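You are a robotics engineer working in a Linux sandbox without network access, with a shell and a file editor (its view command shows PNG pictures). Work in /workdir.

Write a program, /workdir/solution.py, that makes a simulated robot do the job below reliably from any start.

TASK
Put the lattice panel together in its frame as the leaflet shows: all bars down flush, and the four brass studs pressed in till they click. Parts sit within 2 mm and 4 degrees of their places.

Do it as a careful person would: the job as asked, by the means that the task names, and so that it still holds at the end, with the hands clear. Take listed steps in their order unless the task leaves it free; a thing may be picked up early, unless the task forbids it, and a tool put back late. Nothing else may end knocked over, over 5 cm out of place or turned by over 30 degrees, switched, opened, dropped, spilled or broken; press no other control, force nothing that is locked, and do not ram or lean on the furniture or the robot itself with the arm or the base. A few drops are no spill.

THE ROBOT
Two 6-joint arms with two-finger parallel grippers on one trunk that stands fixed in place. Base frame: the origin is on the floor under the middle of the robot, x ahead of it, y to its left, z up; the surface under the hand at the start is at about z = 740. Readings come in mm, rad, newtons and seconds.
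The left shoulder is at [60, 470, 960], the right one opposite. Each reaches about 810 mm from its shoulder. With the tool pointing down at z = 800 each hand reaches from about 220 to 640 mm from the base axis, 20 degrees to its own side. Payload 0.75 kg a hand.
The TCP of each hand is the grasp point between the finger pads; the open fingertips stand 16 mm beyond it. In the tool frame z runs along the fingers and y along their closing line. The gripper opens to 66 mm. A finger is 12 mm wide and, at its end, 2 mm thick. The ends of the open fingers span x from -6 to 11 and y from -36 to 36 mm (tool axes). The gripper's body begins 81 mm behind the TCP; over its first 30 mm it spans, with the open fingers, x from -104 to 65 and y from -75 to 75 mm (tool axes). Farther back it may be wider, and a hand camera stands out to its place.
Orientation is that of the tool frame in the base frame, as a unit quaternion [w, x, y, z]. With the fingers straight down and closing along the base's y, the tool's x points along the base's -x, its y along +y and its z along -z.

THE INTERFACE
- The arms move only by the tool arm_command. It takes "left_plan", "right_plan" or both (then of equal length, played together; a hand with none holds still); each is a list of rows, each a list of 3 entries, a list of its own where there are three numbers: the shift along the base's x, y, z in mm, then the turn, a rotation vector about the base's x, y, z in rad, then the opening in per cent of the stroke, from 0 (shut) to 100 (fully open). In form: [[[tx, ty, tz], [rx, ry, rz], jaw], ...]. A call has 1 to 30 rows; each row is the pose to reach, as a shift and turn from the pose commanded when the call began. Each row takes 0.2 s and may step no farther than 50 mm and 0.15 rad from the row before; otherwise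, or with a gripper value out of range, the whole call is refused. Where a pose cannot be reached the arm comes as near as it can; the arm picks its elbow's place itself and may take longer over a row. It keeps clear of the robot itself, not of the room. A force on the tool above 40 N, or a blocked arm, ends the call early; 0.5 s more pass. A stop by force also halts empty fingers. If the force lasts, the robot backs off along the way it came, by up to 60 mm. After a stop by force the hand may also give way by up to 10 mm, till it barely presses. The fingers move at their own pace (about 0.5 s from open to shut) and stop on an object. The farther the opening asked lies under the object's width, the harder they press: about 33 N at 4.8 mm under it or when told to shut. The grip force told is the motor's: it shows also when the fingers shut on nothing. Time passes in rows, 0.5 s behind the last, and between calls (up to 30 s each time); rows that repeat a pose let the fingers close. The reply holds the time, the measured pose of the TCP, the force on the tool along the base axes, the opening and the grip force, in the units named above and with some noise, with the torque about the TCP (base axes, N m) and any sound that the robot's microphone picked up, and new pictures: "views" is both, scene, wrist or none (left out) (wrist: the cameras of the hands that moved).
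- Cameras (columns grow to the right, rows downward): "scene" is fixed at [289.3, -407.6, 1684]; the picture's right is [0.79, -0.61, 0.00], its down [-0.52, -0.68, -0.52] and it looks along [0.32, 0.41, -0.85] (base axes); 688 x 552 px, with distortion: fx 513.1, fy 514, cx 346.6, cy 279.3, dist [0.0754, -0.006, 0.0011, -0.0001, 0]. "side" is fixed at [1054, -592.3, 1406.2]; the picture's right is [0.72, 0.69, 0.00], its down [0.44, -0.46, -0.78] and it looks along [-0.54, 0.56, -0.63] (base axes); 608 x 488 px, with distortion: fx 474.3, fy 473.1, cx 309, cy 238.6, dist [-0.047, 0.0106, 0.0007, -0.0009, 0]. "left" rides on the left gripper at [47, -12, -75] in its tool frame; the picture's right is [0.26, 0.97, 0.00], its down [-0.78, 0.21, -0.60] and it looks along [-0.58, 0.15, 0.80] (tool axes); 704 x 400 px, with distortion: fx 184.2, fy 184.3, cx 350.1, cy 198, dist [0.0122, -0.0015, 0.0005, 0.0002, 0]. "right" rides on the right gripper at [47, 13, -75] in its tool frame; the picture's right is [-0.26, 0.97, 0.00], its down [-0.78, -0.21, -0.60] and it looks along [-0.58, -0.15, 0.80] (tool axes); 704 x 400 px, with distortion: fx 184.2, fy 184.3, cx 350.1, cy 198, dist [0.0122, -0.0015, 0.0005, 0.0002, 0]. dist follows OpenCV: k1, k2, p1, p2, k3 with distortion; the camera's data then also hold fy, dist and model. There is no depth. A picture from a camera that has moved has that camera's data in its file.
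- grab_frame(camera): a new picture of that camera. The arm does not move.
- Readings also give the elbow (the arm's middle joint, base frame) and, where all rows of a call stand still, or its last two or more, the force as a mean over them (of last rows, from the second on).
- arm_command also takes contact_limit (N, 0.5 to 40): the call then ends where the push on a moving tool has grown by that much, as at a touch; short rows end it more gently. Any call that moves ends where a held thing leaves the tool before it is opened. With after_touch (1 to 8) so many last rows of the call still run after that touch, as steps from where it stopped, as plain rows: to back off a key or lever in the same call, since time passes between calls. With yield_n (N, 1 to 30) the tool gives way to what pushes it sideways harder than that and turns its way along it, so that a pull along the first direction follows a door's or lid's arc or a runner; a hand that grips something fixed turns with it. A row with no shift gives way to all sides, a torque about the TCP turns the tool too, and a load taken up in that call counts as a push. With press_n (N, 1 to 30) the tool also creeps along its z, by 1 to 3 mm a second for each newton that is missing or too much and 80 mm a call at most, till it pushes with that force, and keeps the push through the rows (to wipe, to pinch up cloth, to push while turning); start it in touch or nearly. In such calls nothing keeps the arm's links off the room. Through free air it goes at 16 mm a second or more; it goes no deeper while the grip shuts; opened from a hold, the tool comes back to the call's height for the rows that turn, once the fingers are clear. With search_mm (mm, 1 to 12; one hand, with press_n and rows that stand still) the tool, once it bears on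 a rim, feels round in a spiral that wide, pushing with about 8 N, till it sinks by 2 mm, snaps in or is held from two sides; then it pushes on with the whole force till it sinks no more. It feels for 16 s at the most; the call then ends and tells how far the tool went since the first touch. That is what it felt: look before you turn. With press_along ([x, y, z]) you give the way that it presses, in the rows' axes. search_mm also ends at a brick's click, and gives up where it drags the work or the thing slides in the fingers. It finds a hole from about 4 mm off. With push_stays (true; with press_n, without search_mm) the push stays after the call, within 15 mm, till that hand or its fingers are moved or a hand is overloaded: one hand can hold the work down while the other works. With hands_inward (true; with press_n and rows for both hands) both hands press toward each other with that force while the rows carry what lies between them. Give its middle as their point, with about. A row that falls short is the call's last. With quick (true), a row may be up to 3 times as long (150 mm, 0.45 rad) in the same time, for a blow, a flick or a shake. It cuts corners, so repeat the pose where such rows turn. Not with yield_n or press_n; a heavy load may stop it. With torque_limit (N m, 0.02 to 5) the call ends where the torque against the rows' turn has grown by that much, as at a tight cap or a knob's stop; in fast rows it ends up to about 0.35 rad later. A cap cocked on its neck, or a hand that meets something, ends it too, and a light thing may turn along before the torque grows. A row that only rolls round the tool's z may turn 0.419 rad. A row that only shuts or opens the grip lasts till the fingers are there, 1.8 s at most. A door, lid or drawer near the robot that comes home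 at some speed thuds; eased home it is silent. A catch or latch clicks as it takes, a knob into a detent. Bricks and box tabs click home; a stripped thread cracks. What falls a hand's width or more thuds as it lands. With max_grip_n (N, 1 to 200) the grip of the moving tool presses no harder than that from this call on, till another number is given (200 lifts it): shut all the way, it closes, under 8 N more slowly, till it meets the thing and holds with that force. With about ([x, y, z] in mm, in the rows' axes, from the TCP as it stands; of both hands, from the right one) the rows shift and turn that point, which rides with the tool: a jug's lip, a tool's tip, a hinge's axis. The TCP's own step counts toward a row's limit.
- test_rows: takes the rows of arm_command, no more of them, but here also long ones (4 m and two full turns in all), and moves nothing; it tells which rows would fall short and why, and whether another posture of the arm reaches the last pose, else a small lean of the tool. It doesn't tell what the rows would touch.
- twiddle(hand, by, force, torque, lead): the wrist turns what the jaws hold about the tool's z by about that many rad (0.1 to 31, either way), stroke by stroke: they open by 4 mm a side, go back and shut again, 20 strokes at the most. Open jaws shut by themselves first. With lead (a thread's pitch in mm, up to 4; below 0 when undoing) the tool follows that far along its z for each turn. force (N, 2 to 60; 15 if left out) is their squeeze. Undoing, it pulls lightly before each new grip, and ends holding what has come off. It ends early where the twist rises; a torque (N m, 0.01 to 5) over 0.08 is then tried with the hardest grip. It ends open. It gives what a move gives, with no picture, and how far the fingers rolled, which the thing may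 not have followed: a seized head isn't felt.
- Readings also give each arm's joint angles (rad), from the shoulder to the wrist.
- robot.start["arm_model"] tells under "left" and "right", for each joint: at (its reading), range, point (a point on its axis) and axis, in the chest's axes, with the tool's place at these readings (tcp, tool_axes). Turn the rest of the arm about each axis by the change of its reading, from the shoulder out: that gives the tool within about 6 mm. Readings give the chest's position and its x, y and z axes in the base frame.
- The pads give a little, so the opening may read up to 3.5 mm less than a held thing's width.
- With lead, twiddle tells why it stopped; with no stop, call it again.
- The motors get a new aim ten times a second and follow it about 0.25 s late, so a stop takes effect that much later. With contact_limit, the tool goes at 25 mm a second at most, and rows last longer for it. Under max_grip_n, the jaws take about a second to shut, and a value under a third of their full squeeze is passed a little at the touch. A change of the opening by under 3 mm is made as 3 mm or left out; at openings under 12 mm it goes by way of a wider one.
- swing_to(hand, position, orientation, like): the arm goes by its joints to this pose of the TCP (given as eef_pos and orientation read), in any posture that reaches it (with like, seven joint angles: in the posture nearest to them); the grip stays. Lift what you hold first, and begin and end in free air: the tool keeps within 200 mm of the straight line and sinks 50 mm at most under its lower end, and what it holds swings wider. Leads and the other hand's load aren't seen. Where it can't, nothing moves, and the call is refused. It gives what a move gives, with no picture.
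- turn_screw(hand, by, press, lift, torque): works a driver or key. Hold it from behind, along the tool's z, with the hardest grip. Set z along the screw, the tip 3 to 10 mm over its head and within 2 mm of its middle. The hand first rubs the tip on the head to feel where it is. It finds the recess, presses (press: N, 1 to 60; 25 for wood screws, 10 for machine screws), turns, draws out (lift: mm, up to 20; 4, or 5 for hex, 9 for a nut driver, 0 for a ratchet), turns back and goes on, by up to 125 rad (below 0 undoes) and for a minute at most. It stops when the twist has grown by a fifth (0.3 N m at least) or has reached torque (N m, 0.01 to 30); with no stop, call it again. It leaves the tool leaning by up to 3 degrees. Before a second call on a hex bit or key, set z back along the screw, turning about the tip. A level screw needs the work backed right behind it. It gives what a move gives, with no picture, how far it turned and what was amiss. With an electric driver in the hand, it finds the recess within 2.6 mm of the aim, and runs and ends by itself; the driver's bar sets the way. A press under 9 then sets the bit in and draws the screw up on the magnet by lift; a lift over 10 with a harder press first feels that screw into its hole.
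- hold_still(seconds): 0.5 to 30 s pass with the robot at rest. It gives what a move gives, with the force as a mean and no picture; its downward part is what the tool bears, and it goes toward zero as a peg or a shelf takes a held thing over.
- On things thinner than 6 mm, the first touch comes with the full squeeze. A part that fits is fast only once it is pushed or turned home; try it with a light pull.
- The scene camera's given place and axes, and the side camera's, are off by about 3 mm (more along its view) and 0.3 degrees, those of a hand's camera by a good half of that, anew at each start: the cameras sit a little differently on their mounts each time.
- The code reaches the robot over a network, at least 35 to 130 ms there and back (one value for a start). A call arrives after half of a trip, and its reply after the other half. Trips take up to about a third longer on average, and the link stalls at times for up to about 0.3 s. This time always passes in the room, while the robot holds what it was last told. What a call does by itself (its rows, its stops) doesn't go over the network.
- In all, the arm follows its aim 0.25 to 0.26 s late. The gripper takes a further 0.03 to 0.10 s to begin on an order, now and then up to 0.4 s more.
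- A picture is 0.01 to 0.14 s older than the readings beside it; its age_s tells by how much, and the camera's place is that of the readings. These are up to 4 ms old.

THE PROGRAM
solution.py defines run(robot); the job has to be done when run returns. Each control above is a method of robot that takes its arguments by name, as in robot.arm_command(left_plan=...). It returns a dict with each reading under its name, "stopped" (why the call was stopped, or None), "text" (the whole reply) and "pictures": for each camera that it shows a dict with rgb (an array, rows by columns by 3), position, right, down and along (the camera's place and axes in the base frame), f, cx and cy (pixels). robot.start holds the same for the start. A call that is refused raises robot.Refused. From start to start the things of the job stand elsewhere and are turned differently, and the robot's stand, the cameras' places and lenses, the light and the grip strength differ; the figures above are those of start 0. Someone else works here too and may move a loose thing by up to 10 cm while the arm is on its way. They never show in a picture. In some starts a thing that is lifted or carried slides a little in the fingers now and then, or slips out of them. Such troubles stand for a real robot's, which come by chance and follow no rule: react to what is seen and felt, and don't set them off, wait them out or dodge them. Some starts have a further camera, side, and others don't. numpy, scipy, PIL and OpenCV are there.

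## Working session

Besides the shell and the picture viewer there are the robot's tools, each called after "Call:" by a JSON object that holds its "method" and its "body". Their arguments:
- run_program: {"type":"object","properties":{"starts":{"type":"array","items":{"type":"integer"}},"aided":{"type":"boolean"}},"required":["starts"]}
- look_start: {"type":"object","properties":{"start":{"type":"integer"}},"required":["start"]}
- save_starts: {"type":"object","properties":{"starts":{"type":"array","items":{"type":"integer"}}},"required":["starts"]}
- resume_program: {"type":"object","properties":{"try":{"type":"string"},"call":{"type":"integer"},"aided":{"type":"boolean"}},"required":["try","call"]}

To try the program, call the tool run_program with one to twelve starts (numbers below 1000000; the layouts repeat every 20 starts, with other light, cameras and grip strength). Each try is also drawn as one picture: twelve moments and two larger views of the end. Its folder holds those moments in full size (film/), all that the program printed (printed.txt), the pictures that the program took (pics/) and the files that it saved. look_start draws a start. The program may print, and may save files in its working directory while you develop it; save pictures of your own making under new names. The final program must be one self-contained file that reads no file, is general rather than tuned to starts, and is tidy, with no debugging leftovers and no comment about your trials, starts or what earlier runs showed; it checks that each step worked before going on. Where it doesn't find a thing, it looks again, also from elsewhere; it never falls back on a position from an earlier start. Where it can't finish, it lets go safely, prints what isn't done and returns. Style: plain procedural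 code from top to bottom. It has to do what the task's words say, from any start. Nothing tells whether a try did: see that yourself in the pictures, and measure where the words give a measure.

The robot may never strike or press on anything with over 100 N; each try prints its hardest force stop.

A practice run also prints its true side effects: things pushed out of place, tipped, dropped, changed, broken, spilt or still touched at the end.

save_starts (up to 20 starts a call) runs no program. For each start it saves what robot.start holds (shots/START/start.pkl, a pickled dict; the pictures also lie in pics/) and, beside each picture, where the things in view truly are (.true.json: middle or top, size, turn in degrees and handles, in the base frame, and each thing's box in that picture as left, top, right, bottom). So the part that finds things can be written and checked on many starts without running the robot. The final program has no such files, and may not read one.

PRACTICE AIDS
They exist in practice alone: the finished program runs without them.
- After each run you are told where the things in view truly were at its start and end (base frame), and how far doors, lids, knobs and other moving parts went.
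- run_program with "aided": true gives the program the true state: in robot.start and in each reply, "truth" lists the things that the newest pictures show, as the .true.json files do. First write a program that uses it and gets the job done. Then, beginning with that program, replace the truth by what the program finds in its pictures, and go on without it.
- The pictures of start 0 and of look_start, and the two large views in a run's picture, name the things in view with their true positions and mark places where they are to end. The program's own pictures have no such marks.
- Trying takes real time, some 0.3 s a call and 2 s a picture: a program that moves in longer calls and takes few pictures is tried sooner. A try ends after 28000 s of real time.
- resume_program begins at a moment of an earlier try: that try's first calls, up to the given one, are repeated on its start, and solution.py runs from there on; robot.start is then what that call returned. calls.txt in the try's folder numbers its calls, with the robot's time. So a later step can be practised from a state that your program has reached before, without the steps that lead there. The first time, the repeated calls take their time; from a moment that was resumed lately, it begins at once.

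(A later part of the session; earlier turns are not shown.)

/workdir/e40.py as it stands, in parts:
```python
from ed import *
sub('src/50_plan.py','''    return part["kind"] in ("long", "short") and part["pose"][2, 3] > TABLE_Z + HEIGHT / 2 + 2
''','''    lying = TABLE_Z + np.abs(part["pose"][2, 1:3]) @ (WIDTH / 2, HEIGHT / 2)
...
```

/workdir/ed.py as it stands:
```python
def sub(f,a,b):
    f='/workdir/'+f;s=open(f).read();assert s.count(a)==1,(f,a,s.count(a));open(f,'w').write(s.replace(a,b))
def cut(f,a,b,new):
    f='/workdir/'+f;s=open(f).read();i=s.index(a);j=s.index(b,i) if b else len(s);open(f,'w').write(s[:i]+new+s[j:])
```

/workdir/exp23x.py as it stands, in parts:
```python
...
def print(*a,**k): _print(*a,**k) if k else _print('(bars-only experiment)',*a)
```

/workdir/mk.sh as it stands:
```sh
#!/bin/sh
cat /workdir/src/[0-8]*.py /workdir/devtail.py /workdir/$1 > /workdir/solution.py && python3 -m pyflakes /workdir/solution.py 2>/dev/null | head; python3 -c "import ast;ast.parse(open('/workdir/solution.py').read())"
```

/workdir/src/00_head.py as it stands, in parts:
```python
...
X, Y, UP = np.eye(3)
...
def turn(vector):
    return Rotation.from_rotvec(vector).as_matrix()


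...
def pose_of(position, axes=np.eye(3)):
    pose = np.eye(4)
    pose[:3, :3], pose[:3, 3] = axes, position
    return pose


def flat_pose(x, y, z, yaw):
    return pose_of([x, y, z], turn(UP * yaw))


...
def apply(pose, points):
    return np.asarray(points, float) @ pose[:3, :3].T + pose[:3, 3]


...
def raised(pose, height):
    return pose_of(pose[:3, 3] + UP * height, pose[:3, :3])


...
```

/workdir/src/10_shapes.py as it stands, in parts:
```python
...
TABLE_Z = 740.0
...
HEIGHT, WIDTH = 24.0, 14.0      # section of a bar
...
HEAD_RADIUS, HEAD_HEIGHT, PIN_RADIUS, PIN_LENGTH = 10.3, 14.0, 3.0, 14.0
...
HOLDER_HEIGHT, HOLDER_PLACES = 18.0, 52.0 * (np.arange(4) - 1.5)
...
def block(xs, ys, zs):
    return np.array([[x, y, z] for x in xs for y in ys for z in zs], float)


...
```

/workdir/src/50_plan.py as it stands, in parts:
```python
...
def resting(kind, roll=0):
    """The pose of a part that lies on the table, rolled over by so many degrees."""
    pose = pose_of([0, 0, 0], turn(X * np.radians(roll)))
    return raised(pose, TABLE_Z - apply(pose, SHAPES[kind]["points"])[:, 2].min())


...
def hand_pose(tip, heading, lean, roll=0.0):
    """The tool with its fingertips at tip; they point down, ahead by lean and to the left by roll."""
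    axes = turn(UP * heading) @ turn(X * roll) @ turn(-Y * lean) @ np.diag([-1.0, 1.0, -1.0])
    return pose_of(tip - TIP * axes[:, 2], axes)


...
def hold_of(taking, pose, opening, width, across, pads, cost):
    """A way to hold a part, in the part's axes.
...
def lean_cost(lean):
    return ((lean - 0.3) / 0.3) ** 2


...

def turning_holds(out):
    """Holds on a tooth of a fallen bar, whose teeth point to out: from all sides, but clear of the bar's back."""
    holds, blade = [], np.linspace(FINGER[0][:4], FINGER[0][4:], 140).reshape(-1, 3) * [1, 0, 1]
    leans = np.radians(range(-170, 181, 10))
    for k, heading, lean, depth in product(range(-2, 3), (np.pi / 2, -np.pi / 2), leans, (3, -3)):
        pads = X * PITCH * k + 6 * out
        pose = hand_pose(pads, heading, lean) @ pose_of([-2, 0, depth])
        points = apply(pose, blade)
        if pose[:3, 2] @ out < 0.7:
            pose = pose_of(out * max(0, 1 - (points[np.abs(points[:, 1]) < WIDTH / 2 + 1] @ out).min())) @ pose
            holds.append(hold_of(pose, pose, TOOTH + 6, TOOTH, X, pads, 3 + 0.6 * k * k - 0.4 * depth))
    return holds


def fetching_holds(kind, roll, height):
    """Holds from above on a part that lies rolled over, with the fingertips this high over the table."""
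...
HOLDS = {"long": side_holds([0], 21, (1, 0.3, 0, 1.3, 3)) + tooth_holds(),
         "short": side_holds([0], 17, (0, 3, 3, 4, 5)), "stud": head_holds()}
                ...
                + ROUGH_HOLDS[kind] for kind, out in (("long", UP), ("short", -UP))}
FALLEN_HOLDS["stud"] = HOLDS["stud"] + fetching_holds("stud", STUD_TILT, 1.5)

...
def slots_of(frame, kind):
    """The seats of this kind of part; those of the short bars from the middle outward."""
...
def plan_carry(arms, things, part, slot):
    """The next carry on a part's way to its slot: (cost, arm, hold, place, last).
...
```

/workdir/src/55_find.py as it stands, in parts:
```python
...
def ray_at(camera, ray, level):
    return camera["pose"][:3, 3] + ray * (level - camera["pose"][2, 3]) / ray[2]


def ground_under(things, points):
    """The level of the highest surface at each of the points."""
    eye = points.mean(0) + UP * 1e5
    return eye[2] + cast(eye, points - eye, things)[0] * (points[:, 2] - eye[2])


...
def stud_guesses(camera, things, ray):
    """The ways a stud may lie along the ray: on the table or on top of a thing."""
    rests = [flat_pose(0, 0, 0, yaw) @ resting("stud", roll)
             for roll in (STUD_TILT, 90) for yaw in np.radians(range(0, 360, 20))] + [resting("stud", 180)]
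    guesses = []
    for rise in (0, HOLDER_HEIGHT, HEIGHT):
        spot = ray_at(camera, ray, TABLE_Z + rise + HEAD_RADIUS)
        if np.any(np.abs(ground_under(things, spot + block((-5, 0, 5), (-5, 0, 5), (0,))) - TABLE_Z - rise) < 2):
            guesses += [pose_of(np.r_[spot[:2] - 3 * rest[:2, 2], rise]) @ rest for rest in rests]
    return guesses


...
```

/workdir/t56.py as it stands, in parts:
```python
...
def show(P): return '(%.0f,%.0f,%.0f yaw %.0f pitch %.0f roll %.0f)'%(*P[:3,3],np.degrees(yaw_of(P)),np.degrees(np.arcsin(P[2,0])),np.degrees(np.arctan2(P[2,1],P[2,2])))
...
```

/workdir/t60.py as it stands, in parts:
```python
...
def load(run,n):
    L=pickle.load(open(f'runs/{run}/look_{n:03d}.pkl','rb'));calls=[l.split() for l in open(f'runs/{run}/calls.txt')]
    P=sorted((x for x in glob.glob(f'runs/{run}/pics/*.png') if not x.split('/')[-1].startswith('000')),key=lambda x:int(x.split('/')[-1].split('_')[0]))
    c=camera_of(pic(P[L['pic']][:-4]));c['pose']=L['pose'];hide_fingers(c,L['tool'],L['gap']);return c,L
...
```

```bash
cd /workdir; cat devtail.py; echo -------; cat exp22.py; echo -------; cat exp28x.py; echo -------; cat exp30x.py; cat rs.sh tv.sh dv.sh; ls runs | tail -20
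```

```text
import pickle as _pickle, time as _time
np.set_printoptions(linewidth=220,suppress=True,precision=1)
def tr(*a):
    with open('trace.txt','a') as f: print(*a,file=f)
class Rec:
    def __init__(s,robot): s.r=robot;s.start=robot.start;s.Refused=robot.Refused;s.n=0;s.t=0;s.pics=0
    def __getattr__(s,n):
        def f(**k):
            r=getattr(s.r,n)(**k);s.n+=1;s.pics+=len(r.get('pictures') or {});s.t=r.get('t',s.t)
            if r.get('stopped'): tr('   STOPPED call',s.n,r['stopped'])
            new={k for k in set(r)-set(s.start)-{'text','stopped','taken','pictures','truth','left_mean force','right_mean force'} if 'allow a turn' not in k and not k.startswith('stop')}
            if new: tr('   KEYS call',s.n,{k:r[k] for k in new})
            import re
            m=re.search(r'[^\n]*(sound|click|thud)[^\n]*',r.get('text',''))
            if m: tr('   SOUND call',s.n,m.group(0)[:200])
            return r
        return f
def truth_things(L):
    out=[]
    for t in L:
        k={'long teak bar':'long','short ash bar':'short','brass stud':'stud','lattice frame':'frame'}.get(t['name'])
        if k:
            c=list(t['centre']); 
            if k=='stud': c[2]+=0
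            out.append(dict(kind=k,pose=flat_pose(*c,np.radians(t['yaw'])),tilt=t.get('tilt')))
    return out
def overlay(camera,things,sc=1,gap=3.0):
    im=np.clip(camera['image']*140,0,255)[:,:,::-1].astype(np.uint8).copy()
    im[camera['hidden'],0]=np.minimum(im[camera['hidden'],0],215)+40
    im=cv2.resize(im,None,fx=sc,fy=sc,interpolation=cv2.INTER_CUBIC)
    e=edge_points(camera,things,gap)
    if len(e['owner']):
        px=edge_pixels(camera,things,e)[0]; s,x=edge_profiles(camera,e,px,2)
        ok=((s>.3)&(np.abs(x)<1)).any(1)
        for p,o in zip(px,ok):
            cv2.circle(im,tuple((((p+.5)*sc-.5)*8).round().astype(int).tolist()),6,(0,255,0) if o else (255,0,255),-1,cv2.LINE_AA,3)
    return im
def rel(A,B):
    d=inverse(B)@A;return 'p %s r %s'%(d[:3,3].round(1),(turn_vector(d[:3,:3])*1000).round(0))
def plain(things): return [{k:v for k,v in t.items() if k!='arm'} for t in things]
FOCUS={}
_look=look
def look(arm,things,*a,**k):
    b=tool_pose(arm);before=_pickle.dumps(dict(arm={k:v for k,v in arm.items() if k not in('robot','reply')},things=plain(things)))
    c=_look(arm,things,*a,**k);d=difference(tool_pose(arm),b);n=arm['robot'].n
    s='  look %d %s m%.2f/%d shift %.1f %.0f'%(n,arm['hand'][0],c['match'],c['seen'],length(d[:3]),length(d[3:])*1000)
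    for t in things:
        if t['state']=='held': s+=' held'

    if FOCUS:
        t=FOCUS['part'];P=FOCUS['place'];h=HALF_LENGTH[t['kind']];e=apply(inverse(P)@t['pose'],[[-h,0,0],[h,0,0]])
        s+=' | m%.2f/%d x %.1f y %s z %s'%(t['match'],t['seen'],e[:,0].mean(),e[:,1],e[:,2])
    tr(s,'F',arm['force'])
    _pickle.dump(dict(pic=arm['robot'].pics-1,before=before,pose=c['pose'],things=plain(things),gap=arm['gap'],tool=tool_pose(arm),hand=arm['hand']),open('look_%03d.pkl'%n,'wb'))
    return c
_settle=settle
def settle(arm,goal,place,limits,reach=0.0,**k):
    n=arm['robot'].n;r=_settle(arm,goal,place,limits,reach,**k);ends=apply(place,[[reach,0,0],[-reach,0,0]])
    miss=(apply(tool_pose(arm)@inverse(goal),ends)-ends)@place[:3,:3]
    tr('  settle',arm['robot'].n-n,r,miss.ravel());return r
def start_things(robot):
    th=truth_things(robot.start['truth'])
    th=[dict(kind='frame',pose=flat_pose(572,40,752,-np.pi/2))]+[t for t in th if t['kind']!='frame']
    for t in th: t['state']='fixed' if t['kind']=='frame' else 'loose'
    return th
def truth_now(robot):
    return truth_things(robot.grab_frame(camera='scene').get('truth',[])+robot.grab_frame(camera='side').get('truth',[]))
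def truth_of(robot,part,cam='scene'):
    L=[t for t in truth_things(robot.grab_frame(camera=cam).get('truth',[])) if t['kind']==part['kind']]
    if not L: return None
    t=min(L,key=lambda t:length(t['pose'][:3,3]-part['pose'][:3,3]));tr('  TRUTH',t['pose'][:3,3],'yaw %.0f'%np.degrees(yaw_of(t['pose'])),'tilt',t['tilt']);return t
def desc(h):
    T=h['take'];z=T[:3,2]
    return '%s k=%d lean=%.0f head=%.0f'%('tooth' if h['across'][0] else 'side',round(h['pads'][0]/42),np.degrees(np.arccos(-h['pose'][2,2])),np.degrees(np.arctan2(-h['pose'][1,0],-h['pose'][0,0])))+(' roll=%.0f'%np.degrees(np.arcsin(T[2,1])) if abs(T[2,1])>.01 else '')
DRV=[]
_drive=drive
def drive(arm,path,*a,**k):
    before=arm['joints'].copy();r=_drive(arm,path,*a,**k)
    DRV.append(dict(h=arm['hand'],before=before,path=np.array(path),after=arm['joints'].copy(),lag=arm['lag'].copy(),ok=r,aim=arm['aim'].copy(),n=arm['robot'].n));return r
def save_all(): _pickle.dump(DRV,open('drv.pkl','wb'))
def tool(p,yaw,lean,roll=0):
    d=np.radians
    return pose_of(p,turn([0,0,d(yaw)])@turn([d(roll),0,0])@turn([0,-d(lean),0])@np.diag([-1.,1,-1]))

_refit=refit
def refit(camera,things,thing,guesses,spread,*a,**k):
    r=_refit(camera,things,thing,guesses,spread,*a,**k)
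    if 'pose' not in thing or thing.get('state')=='held': return r
    s='  refit m%.2f/%d'%(r['match'],r['seen'])
    if FOCUS:
        P=FOCUS['place'];h=HALF_LENGTH[r['kind']];e=apply(inverse(P)@r['pose'],[[-h,0,0],[h,0,0]]);s+=' x %.1f y %s z %s'%(e[:,0].mean(),e[:,1],e[:,2])
    tr(s);return r
_move=move
def move(arm,*g,**k):
    r=_move(arm,*g,**k)
    if FOCUS and FOCUS['part']['state']=='held' and 'force' in k:
        t=FOCUS['part'];P=FOCUS['place'];h=HALF_LENGTH[t['kind']];e=apply(inverse(P)@tool_pose(arm)@t['grip'],[[-h,0,0],[h,0,0]]);tr('  moved',r,'x %.1f y %s z %s'%(e[:,0].mean(),e[:,1],e[:,2]))
    elif not r: tr('  MOVE FAILED')
    return r
_send=send
def send(arm,aims,*a,**k):
    r=_send(arm,aims,*a,**k)
    if PRESS:
        d=difference(tool_pose(arm)@pose_of(UP*TIP),PRESS[0]@pose_of(UP*TIP));tr('    tip',d[:3],'rot',(d[3:]*1e3).round(0),'F',arm['force'])
    return r
PRESS=[]
_press=press
def press(arm,goal,forces,**k):
    PRESS.append(goal);r=_press(arm,goal,forces,**k);PRESS.clear();return r

_check=check_grip
def check_grip(arm,things,part):
    g0=squared(part['grip'],part['hold']);_check(arm,things,part);g=part['grip'];H=part['hold']
    pv=lambda a,b:turn_vector(a[:3,:3]@b[:3,:3].T)[1];d=apply(g,H['pads'])-apply(g0,H['pads'])
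    P=FOCUS['place'];h=HALF_LENGTH[part['kind']];e=apply(inverse(P)@part['pose'],[[-h,0,0],[h,0,0]])
    tr('  grip turn %.3f (all %.3f) slide %s x %.1f y %s z %s'%(pv(g,g0),pv(g,inverse(H['pose'])),d,e[:,0].mean(),e[:,1],e[:,2]))
-------
RESUME=None
def wrap(name,pre=None,post=None):
    f=globals()[name]
    def g(*a,**k):
        if pre: pre(*a,**k)
        r=f(*a,**k)
        if post: post(r,*a,**k)
        return r
    globals()[name]=g
G={}
def angles(T):
    h=np.arctan2(-T[0,1],T[1,1]);z=turn(-UP*h)@T[:3,2];return 'head %.0f lean %.0f roll %.0f'%tuple(np.degrees([h,np.arcsin(z[0]),np.arcsin(T[2,1])]))
def save_state(arms,things,*a):
    n=arms[0]['robot'].n
    A=[{k:v for k,v in a.items() if k not in('robot','reply')} for a in arms]
    _pickle.dump((A,plain(things),n),open('state_%03d.pkl'%n,'wb'))
def pre_take(arm,things,part,hold):
    tr('TAKE call',arm['robot'].n,'t %.0f'%arm['robot'].t,part['kind'],part['pose'][:3,3],arm['hand'],'k=%d L=%.0f w=%.0f'%(round(hold['pads'][0]/42),np.degrees(np.arccos(-hold['pose'][2,2].clip(-1,1))),hold['width']),angles(part['pose']@hold['take']),'strain %.1f'%strain(arm,part['pose']@hold['take'],[t for t in things if t is not part],hold['opening']));FOCUS.update(part=part,place=part['pose'])
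wrap('take',pre_take,lambda r,arm,things,part,hold:tr('  took',r,arm['gap']))
def pre_lower(arm,things,part,place,last):
    tr('  TO',place[:2,3],'roll %.0f'%np.degrees(np.arccos(place[2,2].clip(-1,1))),angles(place@part['hold']['pose']),last,'strain %.1f'%strain(arm,raised(place,RELEASE)@inverse(part['grip']),[t for t in things if t is not part],part['hold']['width']+7));FOCUS.update(part=part,place=place)
wrap('lower_into',pre_lower,lambda r,arm,*a:tr('  lowered',r,'call',arm['robot'].n) if r else tr('  LOWER FAILED call',arm['robot'].n,arm['gap']))
def names(things): return ' '.join('%s(%.0f,%.0f,%.0f%s)'%(t['kind'][:2],*t['pose'][:2,3],np.degrees(yaw_of(t['pose'])),'' if t['pose'][2,2]>.9999 and (t['pose'][2,3]<753 or t['kind'] in('stud','holder')) else ' Z%.0f PITCH %.0f ROLL %.0f m%.2f'%(t['pose'][2,3],np.degrees(np.arcsin(t['pose'][2,0])),np.degrees(np.arctan2(t['pose'][2,1],t['pose'][2,2])),t.get('match',0))) for t in things)
def pre_survey(arms,things): G['arms']=arms;FOCUS.clear();save_state(arms,things);G['before']=list(things);G['n']=arms[0]['robot'].n
def post_survey(r,arms,things):
    new=[t for t in things if not any(t is u for u in G['before'])];old=[t for t in G['before'] if not any(t is u for u in things)];miss=[missing(things,k) for k in COUNTS]
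    tr('SURVEY call' if new or old or any(miss) else '  survey',G['n'],'-',arms[0]['robot'].n,'missing',miss,'gone',names(old),'new',names(new))
wrap('survey',pre_survey,post_survey)
wrap('look_round',lambda arms,things:tr('LOOK ROUND',arms[0]['robot'].n),lambda r,arms,things:tr('  missing',[missing(things,k) for k in COUNTS]))
def post_stud(s,camera,things,spot,*a):
    tr('FOUND STUD',s['pose'][:3,3],'tilt %.0f yaw %.0f m %.2f/%d'%(np.degrees(np.arccos(s['pose'][2,2].clip(-1,1))),np.degrees(yaw_of(s['pose'])),s['match'],s['seen'])) if s else tr('NO STUD at',spot)
wrap('stud_near',None,post_stud)
wrap('seek',lambda arms,things,bar:(tr('SEEK call',arms[0]['robot'].n,names([bar])),FOCUS.clear()),lambda r,arms,things,bar:tr('  SEEK left missing',missing(things,bar['kind'])))
wrap('bar_near',None,lambda r,*a:tr('  SEEK FOUND',r and names([r]),r and 'z %.1f m%.2f/%d'%(r['pose'][2,3],r['match'],r['seen'])))
_align=align
def align(camera,things,bar):
    p=bar['pose'];r=_align(camera,things,bar);e=cross_edges(camera,things,bar,bar['pose']);d=(inverse(p)@bar['pose'])[0,3]
    tr('  ALIGN' if abs(d)>.1 or not r else '  align',r,'shift %.0f cross %.0f/%d'%(d,*e));return r
wrap('comes_free',None,lambda r,arm:None if r else tr('  STUCK'))
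wrap('set_aside',lambda *a:tr('SET ASIDE'))
def pre_finish(arms,things,part,slot): save_state(arms,things);FOCUS.update(part=part,place=slot);tr('  finish call',arms[0]['robot'].n,slot[:2,3])
for f in ('finish_bar','finish_stud'): wrap(f,pre_finish,lambda r,*a:tr('  home' if r else '  NOT HOME'))
wrap('inspect',None,lambda r,*a:tr('  heights',r))
wrap('press',lambda arm,goal,f,**k:tr('  PRESS',arm['hand'],apply(goal,UP*TIP)))
wrap('forget',lambda things,part:tr('  FORGET',names([part])))
wrap('travel',None,lambda r,*a,**k:None if r else tr('  TRAVEL FAILED'))
wrap('dip',lambda arm,bar,slot,sway:tr('  DIP AGAIN',sway) if abs(sway)>.02 else None)
GAPS=[]
wrap('take_reading',None,lambda r,arm,reply:GAPS.append((getattr(arm['robot'],'n',0),arm['hand'],arm['gap'],reply.get('t'))))
_run=run
def run(robot):
    robot=Rec(robot)
    try:
        if not RESUME: return _run(robot)
        arms,things,robot.n=_pickle.load(open('/workdir/runs/%s/state_%03d.pkl'%RESUME,'rb'));G['arms']=arms
        for a in arms: a['robot']=robot;a.setdefault('clicks',0)
        for kind,slot in steps_of(things):
            if not any(t['state']=='home' and length(t['pose'][:3,3]-slot[:3,3])<5 for t in things) and not fill(arms,things,kind,slot): tr('GAVE UP');break
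        make_way(arms,things)
    finally: save_all();_pickle.dump(GAPS,open('gaps.pkl','wb'));tr('END call',robot.n,'t %.0f'%robot.t,'cpu %.0f'%_time.process_time())
-------
def run(robot):
    robot=Rec(robot)
    arms,things,robot.n=_pickle.load(open('/workdir/runs/%s/state_%03d.pkl'%RESUME,'rb'));G['arms']=arms
    for a in arms: a['robot']=robot;a.setdefault('clicks',0)
    for kind,slot in steps_of(things):
        if not any(t['state']=='home' and length(t['pose'][:3,3]-slot[:3,3])<5 for t in things):
            print(fill(arms,things,kind,slot) if FILL else finish(arms,things,kind,slot));break
    save_all()
    print(*[l[:120] for l in open('trace.txt') if not l.startswith(('  refit','  settle','  look'))],sep='')
-------
RESUME=('053_start190',463)
def tell(robot):
    L=robot.grab_frame(camera='scene').get('truth',[])+robot.grab_frame(camera='side').get('truth',[]) if 'side' in robot.start['pictures'] else robot.grab_frame(camera='scene').get('truth',[])
    for t in {tuple(t['centre']):t for t in L if 'stud' in t['name']}.values(): print('  TRUTH',t['centre'],'yaw',t['yaw'],'tilt',t.get('tilt'),t['foot_top_z'])
def run(robot):
    robot=Rec(robot);DICE=np.random.default_rng(SEED)
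    arms,things,robot.n=_pickle.load(open('/workdir/runs/%s/state_%03d.pkl'%RESUME,'rb'));G['arms']=arms
    for a in arms: a['robot']=robot
    make_way(arms,things);arm=arms[1]
    for part in of_kind(things,'stud'):
        place=flat_pose(DICE.uniform(500,600),DICE.uniform(0,100),764,0)
        _,_,hold,place=best_carry([arm],things,part,turned_ways('stud',raised(place,10)),HOLDS['stud'])
        if hold is None or not take(arm,things,part,hold): print('no');continue
        travel(arm,things,raised(tool_pose(arm),12))
        path=path_through(arm,[raised(place,HOVER-10)@inverse(part['grip'])])
        if not path: print('no path');path=[solve(arm,raised(place,HOVER-10)@inverse(part['grip']))]
        way=sum((rows_between(arm,a,b,36) for a,b in zip([arm['joints']]+path,path)),[]);i=len(way)-int(DICE.integers(1,4))
        drive(arm,way[:i]);p=tool_pose(arm)@part['grip']
        send(arm,[j-sag(arm,j) for j in (way[i:i+2] or way[-1:])],arm['gap']+9);print('DROPPED at',p[:3,3],len(way)-i);forget(things,part)
    make_way(arms,things);tell(robot);save_state(arms,things);print('calls',robot.n)
#!/bin/sh
(cat exp22.py; echo "RESUME=('$1',$2);FILL=${3:-0}"; cat exp28x.py; [ -n "$4" ] && cat $4) > exp28.py; ./mk.sh exp28.py
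#!/bin/sh
grep -E "^[A-Z]|took|ALIGN|TO |lowered|LOWER|home|HOME|STUCK|FAILED|AGAIN|STOPPED|KEYS|heights|PRESS|FORGET|SOUND|TRUTH|missing \[" /workdir/runs/$1/trace.txt | cut -c1-${2:-200}
#!/bin/sh
# drop view: RUN [first line] [count]
grep -E "DROPPED|TRUTH|SEEK|SURVEY|TAKE|FORGET|took False|LOWER|STUCK|LOOK ROUND|NOT HOME|  TO |END" runs/$1/trace.txt | awk '!(/TRUTH/ && a[$0]++)' | cut -c1-${4:-150} | tail -n +${2:-1} | head -${3:-60}
052_start189
052_start190
052_start191
052_start192
052_start193
052_start194
052_start195
052_start196
052_start197
052_start198
052_start199
053_start188
053_start190
053_start192
053_start198
054_start190
055_start190
056_start190
057_start190
058_start190
```

```bash
cd /workdir; for r in 054 055 056 057 058; do echo == $r; cat runs/${r}_start190/printed.txt | cut -c1-150; ls runs/${r}_start190/state_*; done; diff <(cat bak/src_052/55_find.py) src/55_find.py
```

```text
== 054
DROPPED at [549.8  95.7 821.7] 0
DROPPED at [592.6  33.4 819. ] 0
DROPPED at [552.7  71.4 819.8] 1
DROPPED at [566.8 -23.3 819. ] 1
  TRUTH [549.0, 90.0, 778.0] yaw 44.0 tilt 0 [764.0, 792.0]
  TRUTH [609.0, -33.0, 774.0] yaw 169.0 tilt 87 [760.0, 788.0]
  TRUTH [548.0, 30.0, 778.0] yaw -25.0 tilt 172 [762.0, 794.0]
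  TRUTH [527.0, -48.0, 754.0] yaw 90.0 tilt 172 [738.0, 770.0]
calls 512
runs/054_start190/state_512.pkl
== 055
DROPPED at [540.7  -7.3 819.9] 2
DROPPED at [531.3  -8.3 820.4] 3
DROPPED at [599.3 -49.9 818.1] 3
DROPPED at [540.1  39.7 821.1] 1
  TRUTH [529.0, -4.0, 753.0] yaw -157.0 tilt 124 [735.0, 772.0]
  TRUTH [535.0, -11.0, 764.0] yaw -44.0 tilt 0 [750.0, 778.0]
  TRUTH [613.0, -42.0, 754.0] yaw -103.0 tilt 122 [734.0, 773.0]
  TRUTH [529.0, 40.0, 752.0] yaw -118.0 tilt 106 [735.0, 770.0]
calls 518
runs/055_start190/state_518.pkl
== 056
DROPPED at [513.4  -0.4 817.6] 1
DROPPED at [577.9 -58.9 821.9] 3
DROPPED at [553.  27. 821.] 1
DROPPED at [579.4  -6.3 821.2] 1
  TRUTH [514.0, -7.0, 778.0] yaw -5.0 tilt 0 [764.0, 792.0]
  TRUTH [579.0, -65.0, 778.0] yaw -17.0 tilt 0 [764.0, 792.0]
  TRUTH [554.0, 23.0, 778.0] yaw -4.0 tilt 0 [764.0, 792.0]
  TRUTH [580.0, -12.0, 764.0] yaw -19.0 tilt 0 [750.0, 778.0]
calls 517
runs/056_start190/state_517.pkl
== 057
no path
DROPPED at [ 530.3 -133.3  749. ] 3
DROPPED at [529.6 -11.  821.6] 3
DROPPED at [559.4  56.4 815.8] 2
no path
DROPPED at [ 623.6 -134.5  749.1] 1
  TRUTH [535.0, -145.0, 750.0] yaw 83.0 tilt 90 [737.0, 763.0]
  TRUTH [531.0, -1.0, 750.0] yaw -4.0 tilt 74 [734.0, 766.0]
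  TRUTH [573.0, 41.0, 751.0] yaw 33.0 tilt 90 [736.0, 765.0]
  TRUTH [627.0, -143.0, 751.0] yaw -74.0 tilt 90 [738.0, 763.0]
calls 524
runs/057_start190/state_524.pkl
== 058
no
DROPPED at [565.3 -39.1 817.7] 3
DROPPED at [551.7  22.  821.6] 1
DROPPED at [514.2 -15.3 817.9] 1
  TRUTH [509.0, -380.0, 758.0] yaw -90.0 tilt 0 [744.0, 772.0]
  TRUTH [571.0, -45.0, 751.0] yaw -99.0 tilt 94 [736.0, 766.0]
  TRUTH [552.0, 17.0, 778.0] yaw 9.0 tilt 0 [764.0, 792.0]
  TRUTH [515.0, -20.0, 778.0] yaw -47.0 tilt 0 [764.0, 792.0]
calls 506
runs/058_start190/state_506.pkl
235a236,240
> def intrudes(things, bar):
>     """Whether the back of a bar would run through one of the things."""
>     return clearance(axis_points(bar, -HEIGHT) + bar["pose"][:3, 2] * SPINE[bar["kind"]], things) < 2
> 
> 
239c244
<     for aside, rise, yaw, roll in product((0, 35, -35), (14, 28), (0, np.pi), np.radians(range(0, 181, 30))):
---
>     for aside, rise, yaw, roll in product(range(-70, 71, 35), (14, 28), (0, np.pi), np.radians(range(0, 181, 30))):
245,247c250,254
<     least = evidence(camera, things) + 40
<     bars = (found for found in sorted(bars, key=support, reverse=True) if support(found) > 0.55)
<     found = next((found for found in bars if evidence(camera, things + [found]) > least), None)
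---
>     best = (evidence(camera, things) + 40, None)
>     for found in bars:
>         if support(found) > 0.55 and not intrudes(things, found):
>             best = max(best, (evidence(camera, things + [found]), found), key=lambda choice: choice[0])
>     found = best[1]
```

```bash
cd /workdir; cp -r src bak/src_058; python3 - <<'E'
from ed import *
sub('src/55_find.py','''    """The ways a stud may lie along the ray: on the table or on top of a thing."""
    rests = [flat_pose(0, 0, 0, yaw) @ resting("stud", roll)
             for roll in (STUD_TILT, 90) for yaw in np.radians(range(0, 360, 20))] + [resting("stud", 180)]
    guesses = []
    for rise in (0, HOLDER_HEIGHT, HEIGHT):
        spot = ray_at(camera, ray, TABLE_Z + rise + HEAD_RADIUS)
        if np.any(np.abs(ground_under(things, spot + block((-5, 0, 5), (-5, 0, 5), (0,))) - TABLE_Z - rise) < 2):
            guesses += [pose_of(np.r_[spot[:2] - 3 * rest[:2, 2], rise]) @ rest for rest in rests]
    return guesses
''','''    """The ways a stud may rest along the ray: lying or standing on the table or on a thing, or hanging by its head."""
    rests = [flat_pose(0, 0, 0, yaw) @ resting("stud", roll)
             for roll in (STUD_TILT, 90) for yaw in np.radians(range(0, 360, 20))]
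    rests += [resting("stud", 0), resting("stud", 180)]
    guesses = []
    for rise, rest in [*product((0, HOLDER_HEIGHT, HEIGHT), rests), (HEIGHT, pose_of(UP * TABLE_Z))]:
        middle = apply(raised(rest, rise), UP * HEAD_HEIGHT / 4)
        spot = ray_at(camera, ray, middle[2])
        if np.any(np.abs(ground_under(things, spot + block((-7, 0, 7), (-7, 0, 7), (0,))) - TABLE_Z - rise) < 2):
            guesses.append(pose_of(spot - middle) @ raised(rest, rise))
    return guesses
''')
sub('src/50_plan.py','''def turning_holds(out):''','''def pin_holds():
    """Holds on the pin of a stud that stands on its head where the fingers can't get at that."""
    holds = []
    for heading, lean, depth in product(np.radians(range(0, 360, 15)), np.radians((0, 15, 30)), (5, 8)):
        pose = pose_of(-UP * PIN_LENGTH, turn(X * np.pi)) @ hand_pose(-UP * depth, heading, lean) @ pose_of(-1.5 * X)
        cost = 30 - depth + lean_cost(lean)
        holds.append(hold_of(pose, pose, 2 * PIN_RADIUS + 8, 2 * PIN_RADIUS, pose[:3, 1], UP * (3 - PIN_LENGTH), cost))
    return holds


def turning_holds(out):''')
sub('src/50_plan.py','''FALLEN_HOLDS["stud"] = HOLDS["stud"] + fetching_holds("stud", STUD_TILT, 1.5)''','''FALLEN_HOLDS["stud"] = HOLDS["stud"] + fetching_holds("stud", STUD_TILT, 1.5) + pin_holds()''')
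E
cat > t62.py <<'E'
exec(open('/workdir/t56.py').read().split("if __name__")[0])
A,th,_=pickle.load(open('runs/054_start190/state_512.pkl','rb'))
print([t['kind'] for t in th])
for x in (488,530,572,614,656):
  for y in (-86,-44,40,124,166):
    out=[]
    for dx,dy in ((0,0),(3,-3)):
        st=dict(kind='stud',state='loose',pose=flat_pose(x+dx,y+dy,0,0.3)@resting('stud',180))
        t0=time.time();p=plan_carry(A,th+[st],st,slots_of(th[0]['pose'],'stud')[0])
        out.append('%.0f %s'%(p[0],p[1] and (p[1]['hand'],p[2]['width'],round(p[2]['cost']),show(p[3]))))
    print(x,y,out,'%.0fs'%(time.time()-t0),flush=True)
E
python3 t62.py
```

```text
['frame', 'holder', 'short', 'short', 'short', 'short', 'long', 'long', 'long', 'long', 'short', 'short']
488 -86 ["109 ('right', 6.0, 25, '(393,46,754 yaw -15 pitch 0 roll 180)')", "110 ('right', 6.0, 26, '(393,46,754 yaw 90 pitch 0 roll 180)')"] 2s
488 -44 ["109 ('right', 6.0, 25, '(393,46,754 yaw -15 pitch 0 roll 180)')", "110 ('left', 6.0, 26, '(393,46,754 yaw -15 pitch 0 roll 180)')"] 2s
488 40 ["106 ('left', 6.0, 22, '(393,46,754 yaw 60 pitch 0 roll 180)')", "109 ('left', 6.0, 26, '(393,46,754 yaw 0 pitch 0 roll 180)')"] 2s
488 124 ["105 ('left', 6.0, 22, '(393,46,754 yaw 60 pitch 0 roll 180)')", "110 ('left', 6.0, 26, '(393,46,754 yaw 0 pitch 0 roll 180)')"] 3s
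488 166 ["105 ('left', 6.0, 22, '(393,46,754 yaw 60 pitch 0 roll 180)')", "110 ('left', 6.0, 26, '(393,46,754 yaw 0 pitch 0 roll 180)')"] 3s
530 -86 ["110 ('right', 6.0, 26, '(393,46,754 yaw 75 pitch 0 roll 180)')", 'inf None'] 2s
530 -44 ['inf None', 'inf None'] 2s
530 40 ["107 ('left', 6.0, 23, '(393,46,754 yaw 15 pitch 0 roll 180)')", "109 ('left', 6.0, 26, '(393,46,754 yaw -15 pitch 0 roll 180)')"] 2s
530 124 ["105 ('left', 6.0, 22, '(393,46,754 yaw 60 pitch 0 roll 180)')", "109 ('left', 6.0, 26, '(393,46,754 yaw 0 pitch 0 roll 180)')"] 2s
530 166 ["105 ('left', 6.0, 22, '(393,46,754 yaw 60 pitch 0 roll 180)')", "109 ('left', 6.0, 26, '(393,46,754 yaw 0 pitch 0 roll 180)')"] 3s
572 -86 ['inf None', 'inf None'] 2s
572 -44 ['inf None', 'inf None'] 2s
572 40 ["110 ('left', 6.0, 26, '(393,46,754 yaw -30 pitch 0 roll 180)')", "110 ('left', 6.0, 26, '(393,46,754 yaw -30 pitch 0 roll 180)')"] 2s
572 124 ["106 ('left', 6.0, 23, '(393,46,754 yaw 15 pitch 0 roll 180)')", "109 ('left', 6.0, 26, '(393,46,754 yaw -15 pitch 0 roll 180)')"] 2s
572 166 ["106 ('left', 6.0, 22, '(393,46,754 yaw 60 pitch 0 roll 180)')", "109 ('left', 6.0, 26, '(393,46,754 yaw -15 pitch 0 roll 180)')"] 2s
614 -86 ['inf None', 'inf None'] 2s
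614 -44 ['inf None', 'inf None'] 2s
614 40 ['inf None', 'inf None'] 2s
614 124 ["109 ('left', 6.0, 26, '(393,46,754 yaw -45 pitch 0 roll 180)')", "109 ('left', 6.0, 26, '(393,46,754 yaw -30 pitch 0 roll 180)')"] 2s
614 166 ["110 ('left', 6.0, 26, '(393,46,754 yaw 0 pitch 0 roll 180)')", "109 ('left', 6.0, 26, '(393,46,754 yaw -15 pitch 0 roll 180)')"] 2s
656 -86 ['inf None', 'inf None'] 2s
656 -44 ['inf None', 'inf None'] 2s
656 40 ['inf None', 'inf None'] 2s
656 124 ["118 ('left', 6.0, 26, '(393,46,754 yaw -45 pitch 0 roll 180)')", 'inf None'] 2s
656 166 ["109 ('left', 6.0, 26, '(393,46,754 yaw -45 pitch 0 roll 180)')", "111 ('left', 6.0, 26, '(393,46,754 yaw -30 pitch 0 roll 180)')"] 2s
```

```bash
cd /workdir; python3 - <<'E'
from ed import *
sub('src/50_plan.py','''    holds = []
    for heading, lean, depth in product(np.radians(range(0, 360, 15)), np.radians((0, 15, 30)), (5, 8)):
        pose = pose_of(-UP * PIN_LENGTH, turn(X * np.pi)) @ hand_pose(-UP * depth, heading, lean) @ pose_of(-1.5 * X)
        cost = 30 - depth + lean_cost(lean)
        holds.append(hold_of(pose, pose, 2 * PIN_RADIUS + 8, 2 * PIN_RADIUS, pose[:3, 1], UP * (3 - PIN_LENGTH), cost))
    return holds
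''','''    holds, pads = [], UP * (3 - PIN_LENGTH)
    for heading, lean, depth in product(np.radians(range(0, 360, 15)), np.radians((15, 25, 35, 45)), (2, 5)):
        pose = pose_of(pads, turn(X * np.pi)) @ hand_pose(np.zeros(3), heading, lean) @ pose_of([0, 0, depth])
        cost = 30 - depth + lean_cost(lean)
        holds.append(hold_of(pose, pose, 2 * PIN_RADIUS + 8, 2 * PIN_RADIUS, pose[:3, 1], pads, cost))
    return holds
''')
E
python3 t62.py; grep -n "def hand_pose" -A5 src/50_plan.py
```

```text
['frame', 'holder', 'short', 'short', 'short', 'short', 'long', 'long', 'long', 'long', 'short', 'short']
488 -86 ["113 ('right', 6.0, 28, '(393,46,754 yaw 90 pitch 0 roll 180)')", "114 ('right', 6.0, 28, '(393,46,754 yaw 105 pitch 0 roll 180)')"] 3s
488 -44 ["115 ('left', 6.0, 31, '(393,46,754 yaw 105 pitch 0 roll 180)')", "113 ('left', 6.0, 29, '(393,46,754 yaw 90 pitch 0 roll 180)')"] 3s
488 40 ["109 ('left', 6.0, 25, '(393,46,754 yaw 90 pitch 0 roll 180)')", "113 ('left', 6.0, 28, '(393,46,754 yaw 45 pitch 0 roll 180)')"] 3s
488 124 ["108 ('left', 6.0, 25, '(393,46,754 yaw 60 pitch 0 roll 180)')", "113 ('left', 6.0, 28, '(393,46,754 yaw 75 pitch 0 roll 180)')"] 3s
488 166 ["108 ('left', 6.0, 25, '(393,46,754 yaw 60 pitch 0 roll 180)')", "113 ('left', 6.0, 28, '(393,46,754 yaw 75 pitch 0 roll 180)')"] 3s
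530 -86 ["115 ('right', 6.0, 28, '(393,46,754 yaw 90 pitch 0 roll 180)')", 'inf None'] 2s
530 -44 ['inf None', "115 ('left', 6.0, 31, '(393,46,754 yaw 90 pitch 0 roll 180)')"] 2s
530 40 ["110 ('left', 6.0, 26, '(393,46,754 yaw 105 pitch 0 roll 180)')", "113 ('left', 6.0, 28, '(393,46,754 yaw 45 pitch 0 roll 180)')"] 3s
530 124 ["108 ('left', 6.0, 25, '(393,46,754 yaw 60 pitch 0 roll 180)')", "113 ('left', 6.0, 28, '(393,46,754 yaw 60 pitch 0 roll 180)')"] 3s
530 166 ["108 ('left', 6.0, 25, '(393,46,754 yaw 60 pitch 0 roll 180)')", "113 ('left', 6.0, 28, '(393,46,754 yaw 75 pitch 0 roll 180)')"] 3s
572 -86 ['inf None', 'inf None'] 2s
572 -44 ['inf None', 'inf None'] 2s
572 40 ["119 ('left', 6.0, 28, '(393,46,754 yaw 45 pitch 0 roll 180)')", "113 ('left', 6.0, 29, '(393,46,754 yaw 75 pitch 0 roll 180)')"] 2s
572 124 ["110 ('left', 6.0, 25, '(393,46,754 yaw 90 pitch 0 roll 180)')", "113 ('left', 6.0, 28, '(393,46,754 yaw 45 pitch 0 roll 180)')"] 3s
572 166 ["109 ('left', 6.0, 25, '(393,46,754 yaw 90 pitch 0 roll 180)')", "113 ('left', 6.0, 28, '(393,46,754 yaw 45 pitch 0 roll 180)')"] 3s
614 -86 ['inf None', 'inf None'] 2s
614 -44 ['inf None', 'inf None'] 2s
614 40 ['inf None', "122 ('left', 6.0, 29, '(393,46,754 yaw 60 pitch 0 roll 180)')"] 2s
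614 124 ["113 ('left', 6.0, 28, '(393,46,754 yaw 30 pitch 0 roll 180)')", "113 ('left', 6.0, 29, '(393,46,754 yaw 75 pitch 0 roll 180)')"] 2s
614 166 ["113 ('left', 6.0, 28, '(393,46,754 yaw 30 pitch 0 roll 180)')", "113 ('left', 6.0, 28, '(393,46,754 yaw 45 pitch 0 roll 180)')"] 3s
656 -86 ['inf None', 'inf None'] 2s
656 -44 ['inf None', 'inf None'] 2s
656 40 ['inf None', 'inf None'] 2s
656 124 ['inf None', "116 ('left', 6.0, 31, '(393,46,754 yaw 75 pitch 0 roll 180)')"] 2s
656 166 ["114 ('left', 6.0, 29, '(393,46,754 yaw 45 pitch 0 roll 180)')", "113 ('left', 6.0, 29, '(393,46,754 yaw 60 pitch 0 roll 180)')"] 2s
27:def hand_pose(tip, heading, lean, roll=0.0):
28-    """The tool with its fingertips at tip; they point down, ahead by lean and to the left by roll."""
29-    axes = turn(UP * heading) @ turn(X * roll) @ turn(-Y * lean) @ np.diag([-1.0, 1.0, -1.0])
30-    return pose_of(tip - TIP * axes[:, 2], axes)
31-
32-
```

```bash
cd /workdir; python3 - <<'E'
from ed import *
sub('src/50_plan.py','''hand_pose(np.zeros(3), heading, lean) @ pose_of([0, 0, depth])''','''hand_pose(np.zeros(3), heading, lean) @ pose_of([-4, 0, depth])''')
E
python3 t62.py | cut -c1-120
```

```text
['frame', 'holder', 'short', 'short', 'short', 'short', 'long', 'long', 'long', 'long', 'short', 'short']
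488 -86 ["78 ('right', 6.0, 28, '(393,46,752 yaw 75 pitch 0 roll 105)')", "112 ('right', 6.0, 28, '(393,46,754 yaw -15 p
488 -44 ["80 ('right', 6.0, 31, '(393,46,752 yaw 90 pitch 0 roll 105)')", "111 ('left', 6.0, 26, '(393,46,754 yaw 90 pit
488 40 ["77 ('right', 6.0, 28, '(393,46,752 yaw 75 pitch 0 roll 105)')", "111 ('left', 6.0, 26, '(393,46,754 yaw 90 pitc
488 124 ["110 ('left', 6.0, 26, '(393,46,754 yaw 105 pitch 0 roll 180)')", "111 ('left', 6.0, 26, '(393,46,754 yaw 90 pi
488 166 ["108 ('left', 6.0, 25, '(393,46,754 yaw -120 pitch 0 roll 180)')", "111 ('left', 6.0, 26, '(393,46,754 yaw 90 p
530 -86 ["78 ('right', 6.0, 28, '(393,46,752 yaw 75 pitch 0 roll 105)')", "112 ('right', 6.0, 28, '(393,46,754 yaw -15 p
530 -44 ["80 ('right', 6.0, 31, '(393,46,752 yaw 90 pitch 0 roll 105)')", "115 ('left', 6.0, 28, '(393,46,754 yaw 90 pit
530 40 ["80 ('right', 6.0, 31, '(393,-4,752 yaw 45 pitch 0 roll 105)')", "110 ('left', 6.0, 26, '(393,46,754 yaw 90 pitc
530 124 ["110 ('left', 6.0, 26, '(393,46,754 yaw 90 pitch 0 roll 180)')", "110 ('left', 6.0, 26, '(393,46,754 yaw 90 pit
530 166 ["110 ('left', 6.0, 26, '(393,46,754 yaw 90 pitch 0 roll 180)')", "111 ('left', 6.0, 26, '(393,46,754 yaw 90 pit
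572 -86 ["78 ('right', 6.0, 28, '(393,46,752 yaw 75 pitch 0 roll 105)')", 'inf None'] 2s
572 -44 ["80 ('right', 6.0, 31, '(393,-4,752 yaw 45 pitch 0 roll 105)')", 'inf None'] 2s
572 40 ["110 ('left', 6.0, 26, '(393,46,754 yaw 75 pitch 0 roll 180)')", "113 ('left', 6.0, 28, '(393,46,754 yaw 90 pitc
572 124 ["110 ('left', 6.0, 26, '(393,46,754 yaw 90 pitch 0 roll 180)')", "110 ('left', 6.0, 26, '(393,46,754 yaw 90 pit
572 166 ["110 ('left', 6.0, 26, '(393,46,754 yaw 90 pitch 0 roll 180)')", "110 ('left', 6.0, 26, '(393,46,754 yaw 90 pit
614 -86 ["81 ('right', 6.0, 31, '(393,-4,752 yaw 45 pitch 0 roll 105)')", 'inf None'] 2s
614 -44 ['inf None', 'inf None'] 2s
614 40 ["115 ('left', 6.0, 31, '(393,46,754 yaw 75 pitch 0 roll 180)')", 'inf None'] 2s
614 124 ["110 ('left', 6.0, 26, '(393,46,754 yaw 75 pitch 0 roll 180)')", "112 ('left', 6.0, 28, '(393,46,754 yaw 90 pit
614 166 ["110 ('left', 6.0, 26, '(393,46,754 yaw 75 pitch 0 roll 180)')", "111 ('left', 6.0, 26, '(393,46,754 yaw 90 pit
656 -86 ['inf None', 'inf None'] 2s
656 -44 ['inf None', 'inf None'] 2s
656 40 ['inf None', 'inf None'] 2s
656 124 ["113 ('left', 6.0, 26, '(393,46,754 yaw 60 pitch 0 roll 180)')", "116 ('left', 6.0, 31, '(393,46,754 yaw 75 pit
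656 166 ["111 ('left', 6.0, 26, '(393,46,754 yaw 60 pitch 0 roll 180)')", "116 ('left', 6.0, 29, '(393,46,754 yaw 75 pit
```

```bash
cd /workdir; (cat exp22.py; echo "RESUME=('054_start190',512)") > exp_now.py; ./mk.sh exp_now.py; tail -3 runs/054_start190/calls.txt; cat runs/054_start190/calls.txt | wc -l
```

```text
510 1045.8 s arm_command
511 1050.4 s arm_command
512 1050.5 s grab_frame
512
```

Call:
{"method": "resume_program", "body": {"try": "054_start190", "call": 512}}

```text
start 190: the program ran to its end; ended at 2016 s after 438 calls; force stops 0; side effects: none; picture: runs/059_start190/film.png
truly, at the start (base frame, mm): long teak bar middle [578.0, -183.0, 752.0], turned 3.0 degrees; long teak bar middle [596.0, -234.0, 752.0], turned -2.0 degrees; long teak bar middle [592.0, -278.0, 752.0], turned -2.0 degrees; long teak bar middle [482.0, -328.0, 752.0], turned -3.0 degrees; short ash bar middle [380.0, 331.0, 752.0], turned -102.0 degrees; short ash bar middle [482.0, 418.0, 752.0], turned -74.0 degrees; short ash bar middle [567.0, 373.0, 752.0], turned -91.0 degrees; short ash bar middle [608.0, 361.0, 752.0], turned -96.0 degrees; short ash bar middle [667.0, 373.0, 752.0], turned -88.0 degrees; short ash bar middle [740.0, 397.0, 752.0], turned -96.0 degrees; brass stud middle [509.0, -380.0, 758.0], turned -90.0 degrees; brass stud middle [561.0, -380.0, 758.0], turned -90.0 degrees; brass stud middle [613.0, -380.0, 758.0], turned -90.0 degrees; brass stud middle [665.0, -380.0, 758.0], turned -90.0 degrees; lattice frame middle [572.0, 40.0, 752.0], turned -90.0 degrees
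truly, at the end (base frame, mm): long teak bar middle [509.0, 40.0, 752.0], turned 90.0 degrees; long teak bar middle [551.0, 40.0, 752.0], turned 90.0 degrees; long teak bar middle [593.0, 40.0, 752.0], turned 90.0 degrees; long teak bar middle [635.0, 40.0, 752.0], turned 90.0 degrees; short ash bar middle [572.0, 145.0, 752.0], turned 0.0 degrees; short ash bar middle [572.0, 61.0, 752.0], turned 0.0 degrees; short ash bar middle [572.0, 19.0, 752.0], turned 0.0 degrees; short ash bar middle [572.0, 103.0, 752.0], turned 0.0 degrees; short ash bar middle [571.0, -23.0, 752.0], turned 180.0 degrees; short ash bar middle [571.0, -65.0, 752.0], turned 0.0 degrees; brass stud middle [460.0, -113.0, 764.0], turned -16.0 degrees; brass stud middle [462.0, 193.0, 764.0], turned 119.0 degrees; brass stud middle [682.0, -114.0, 764.0], turned -1.0 degrees; brass stud middle [684.0, 192.0, 764.0], turned -74.0 degrees
```

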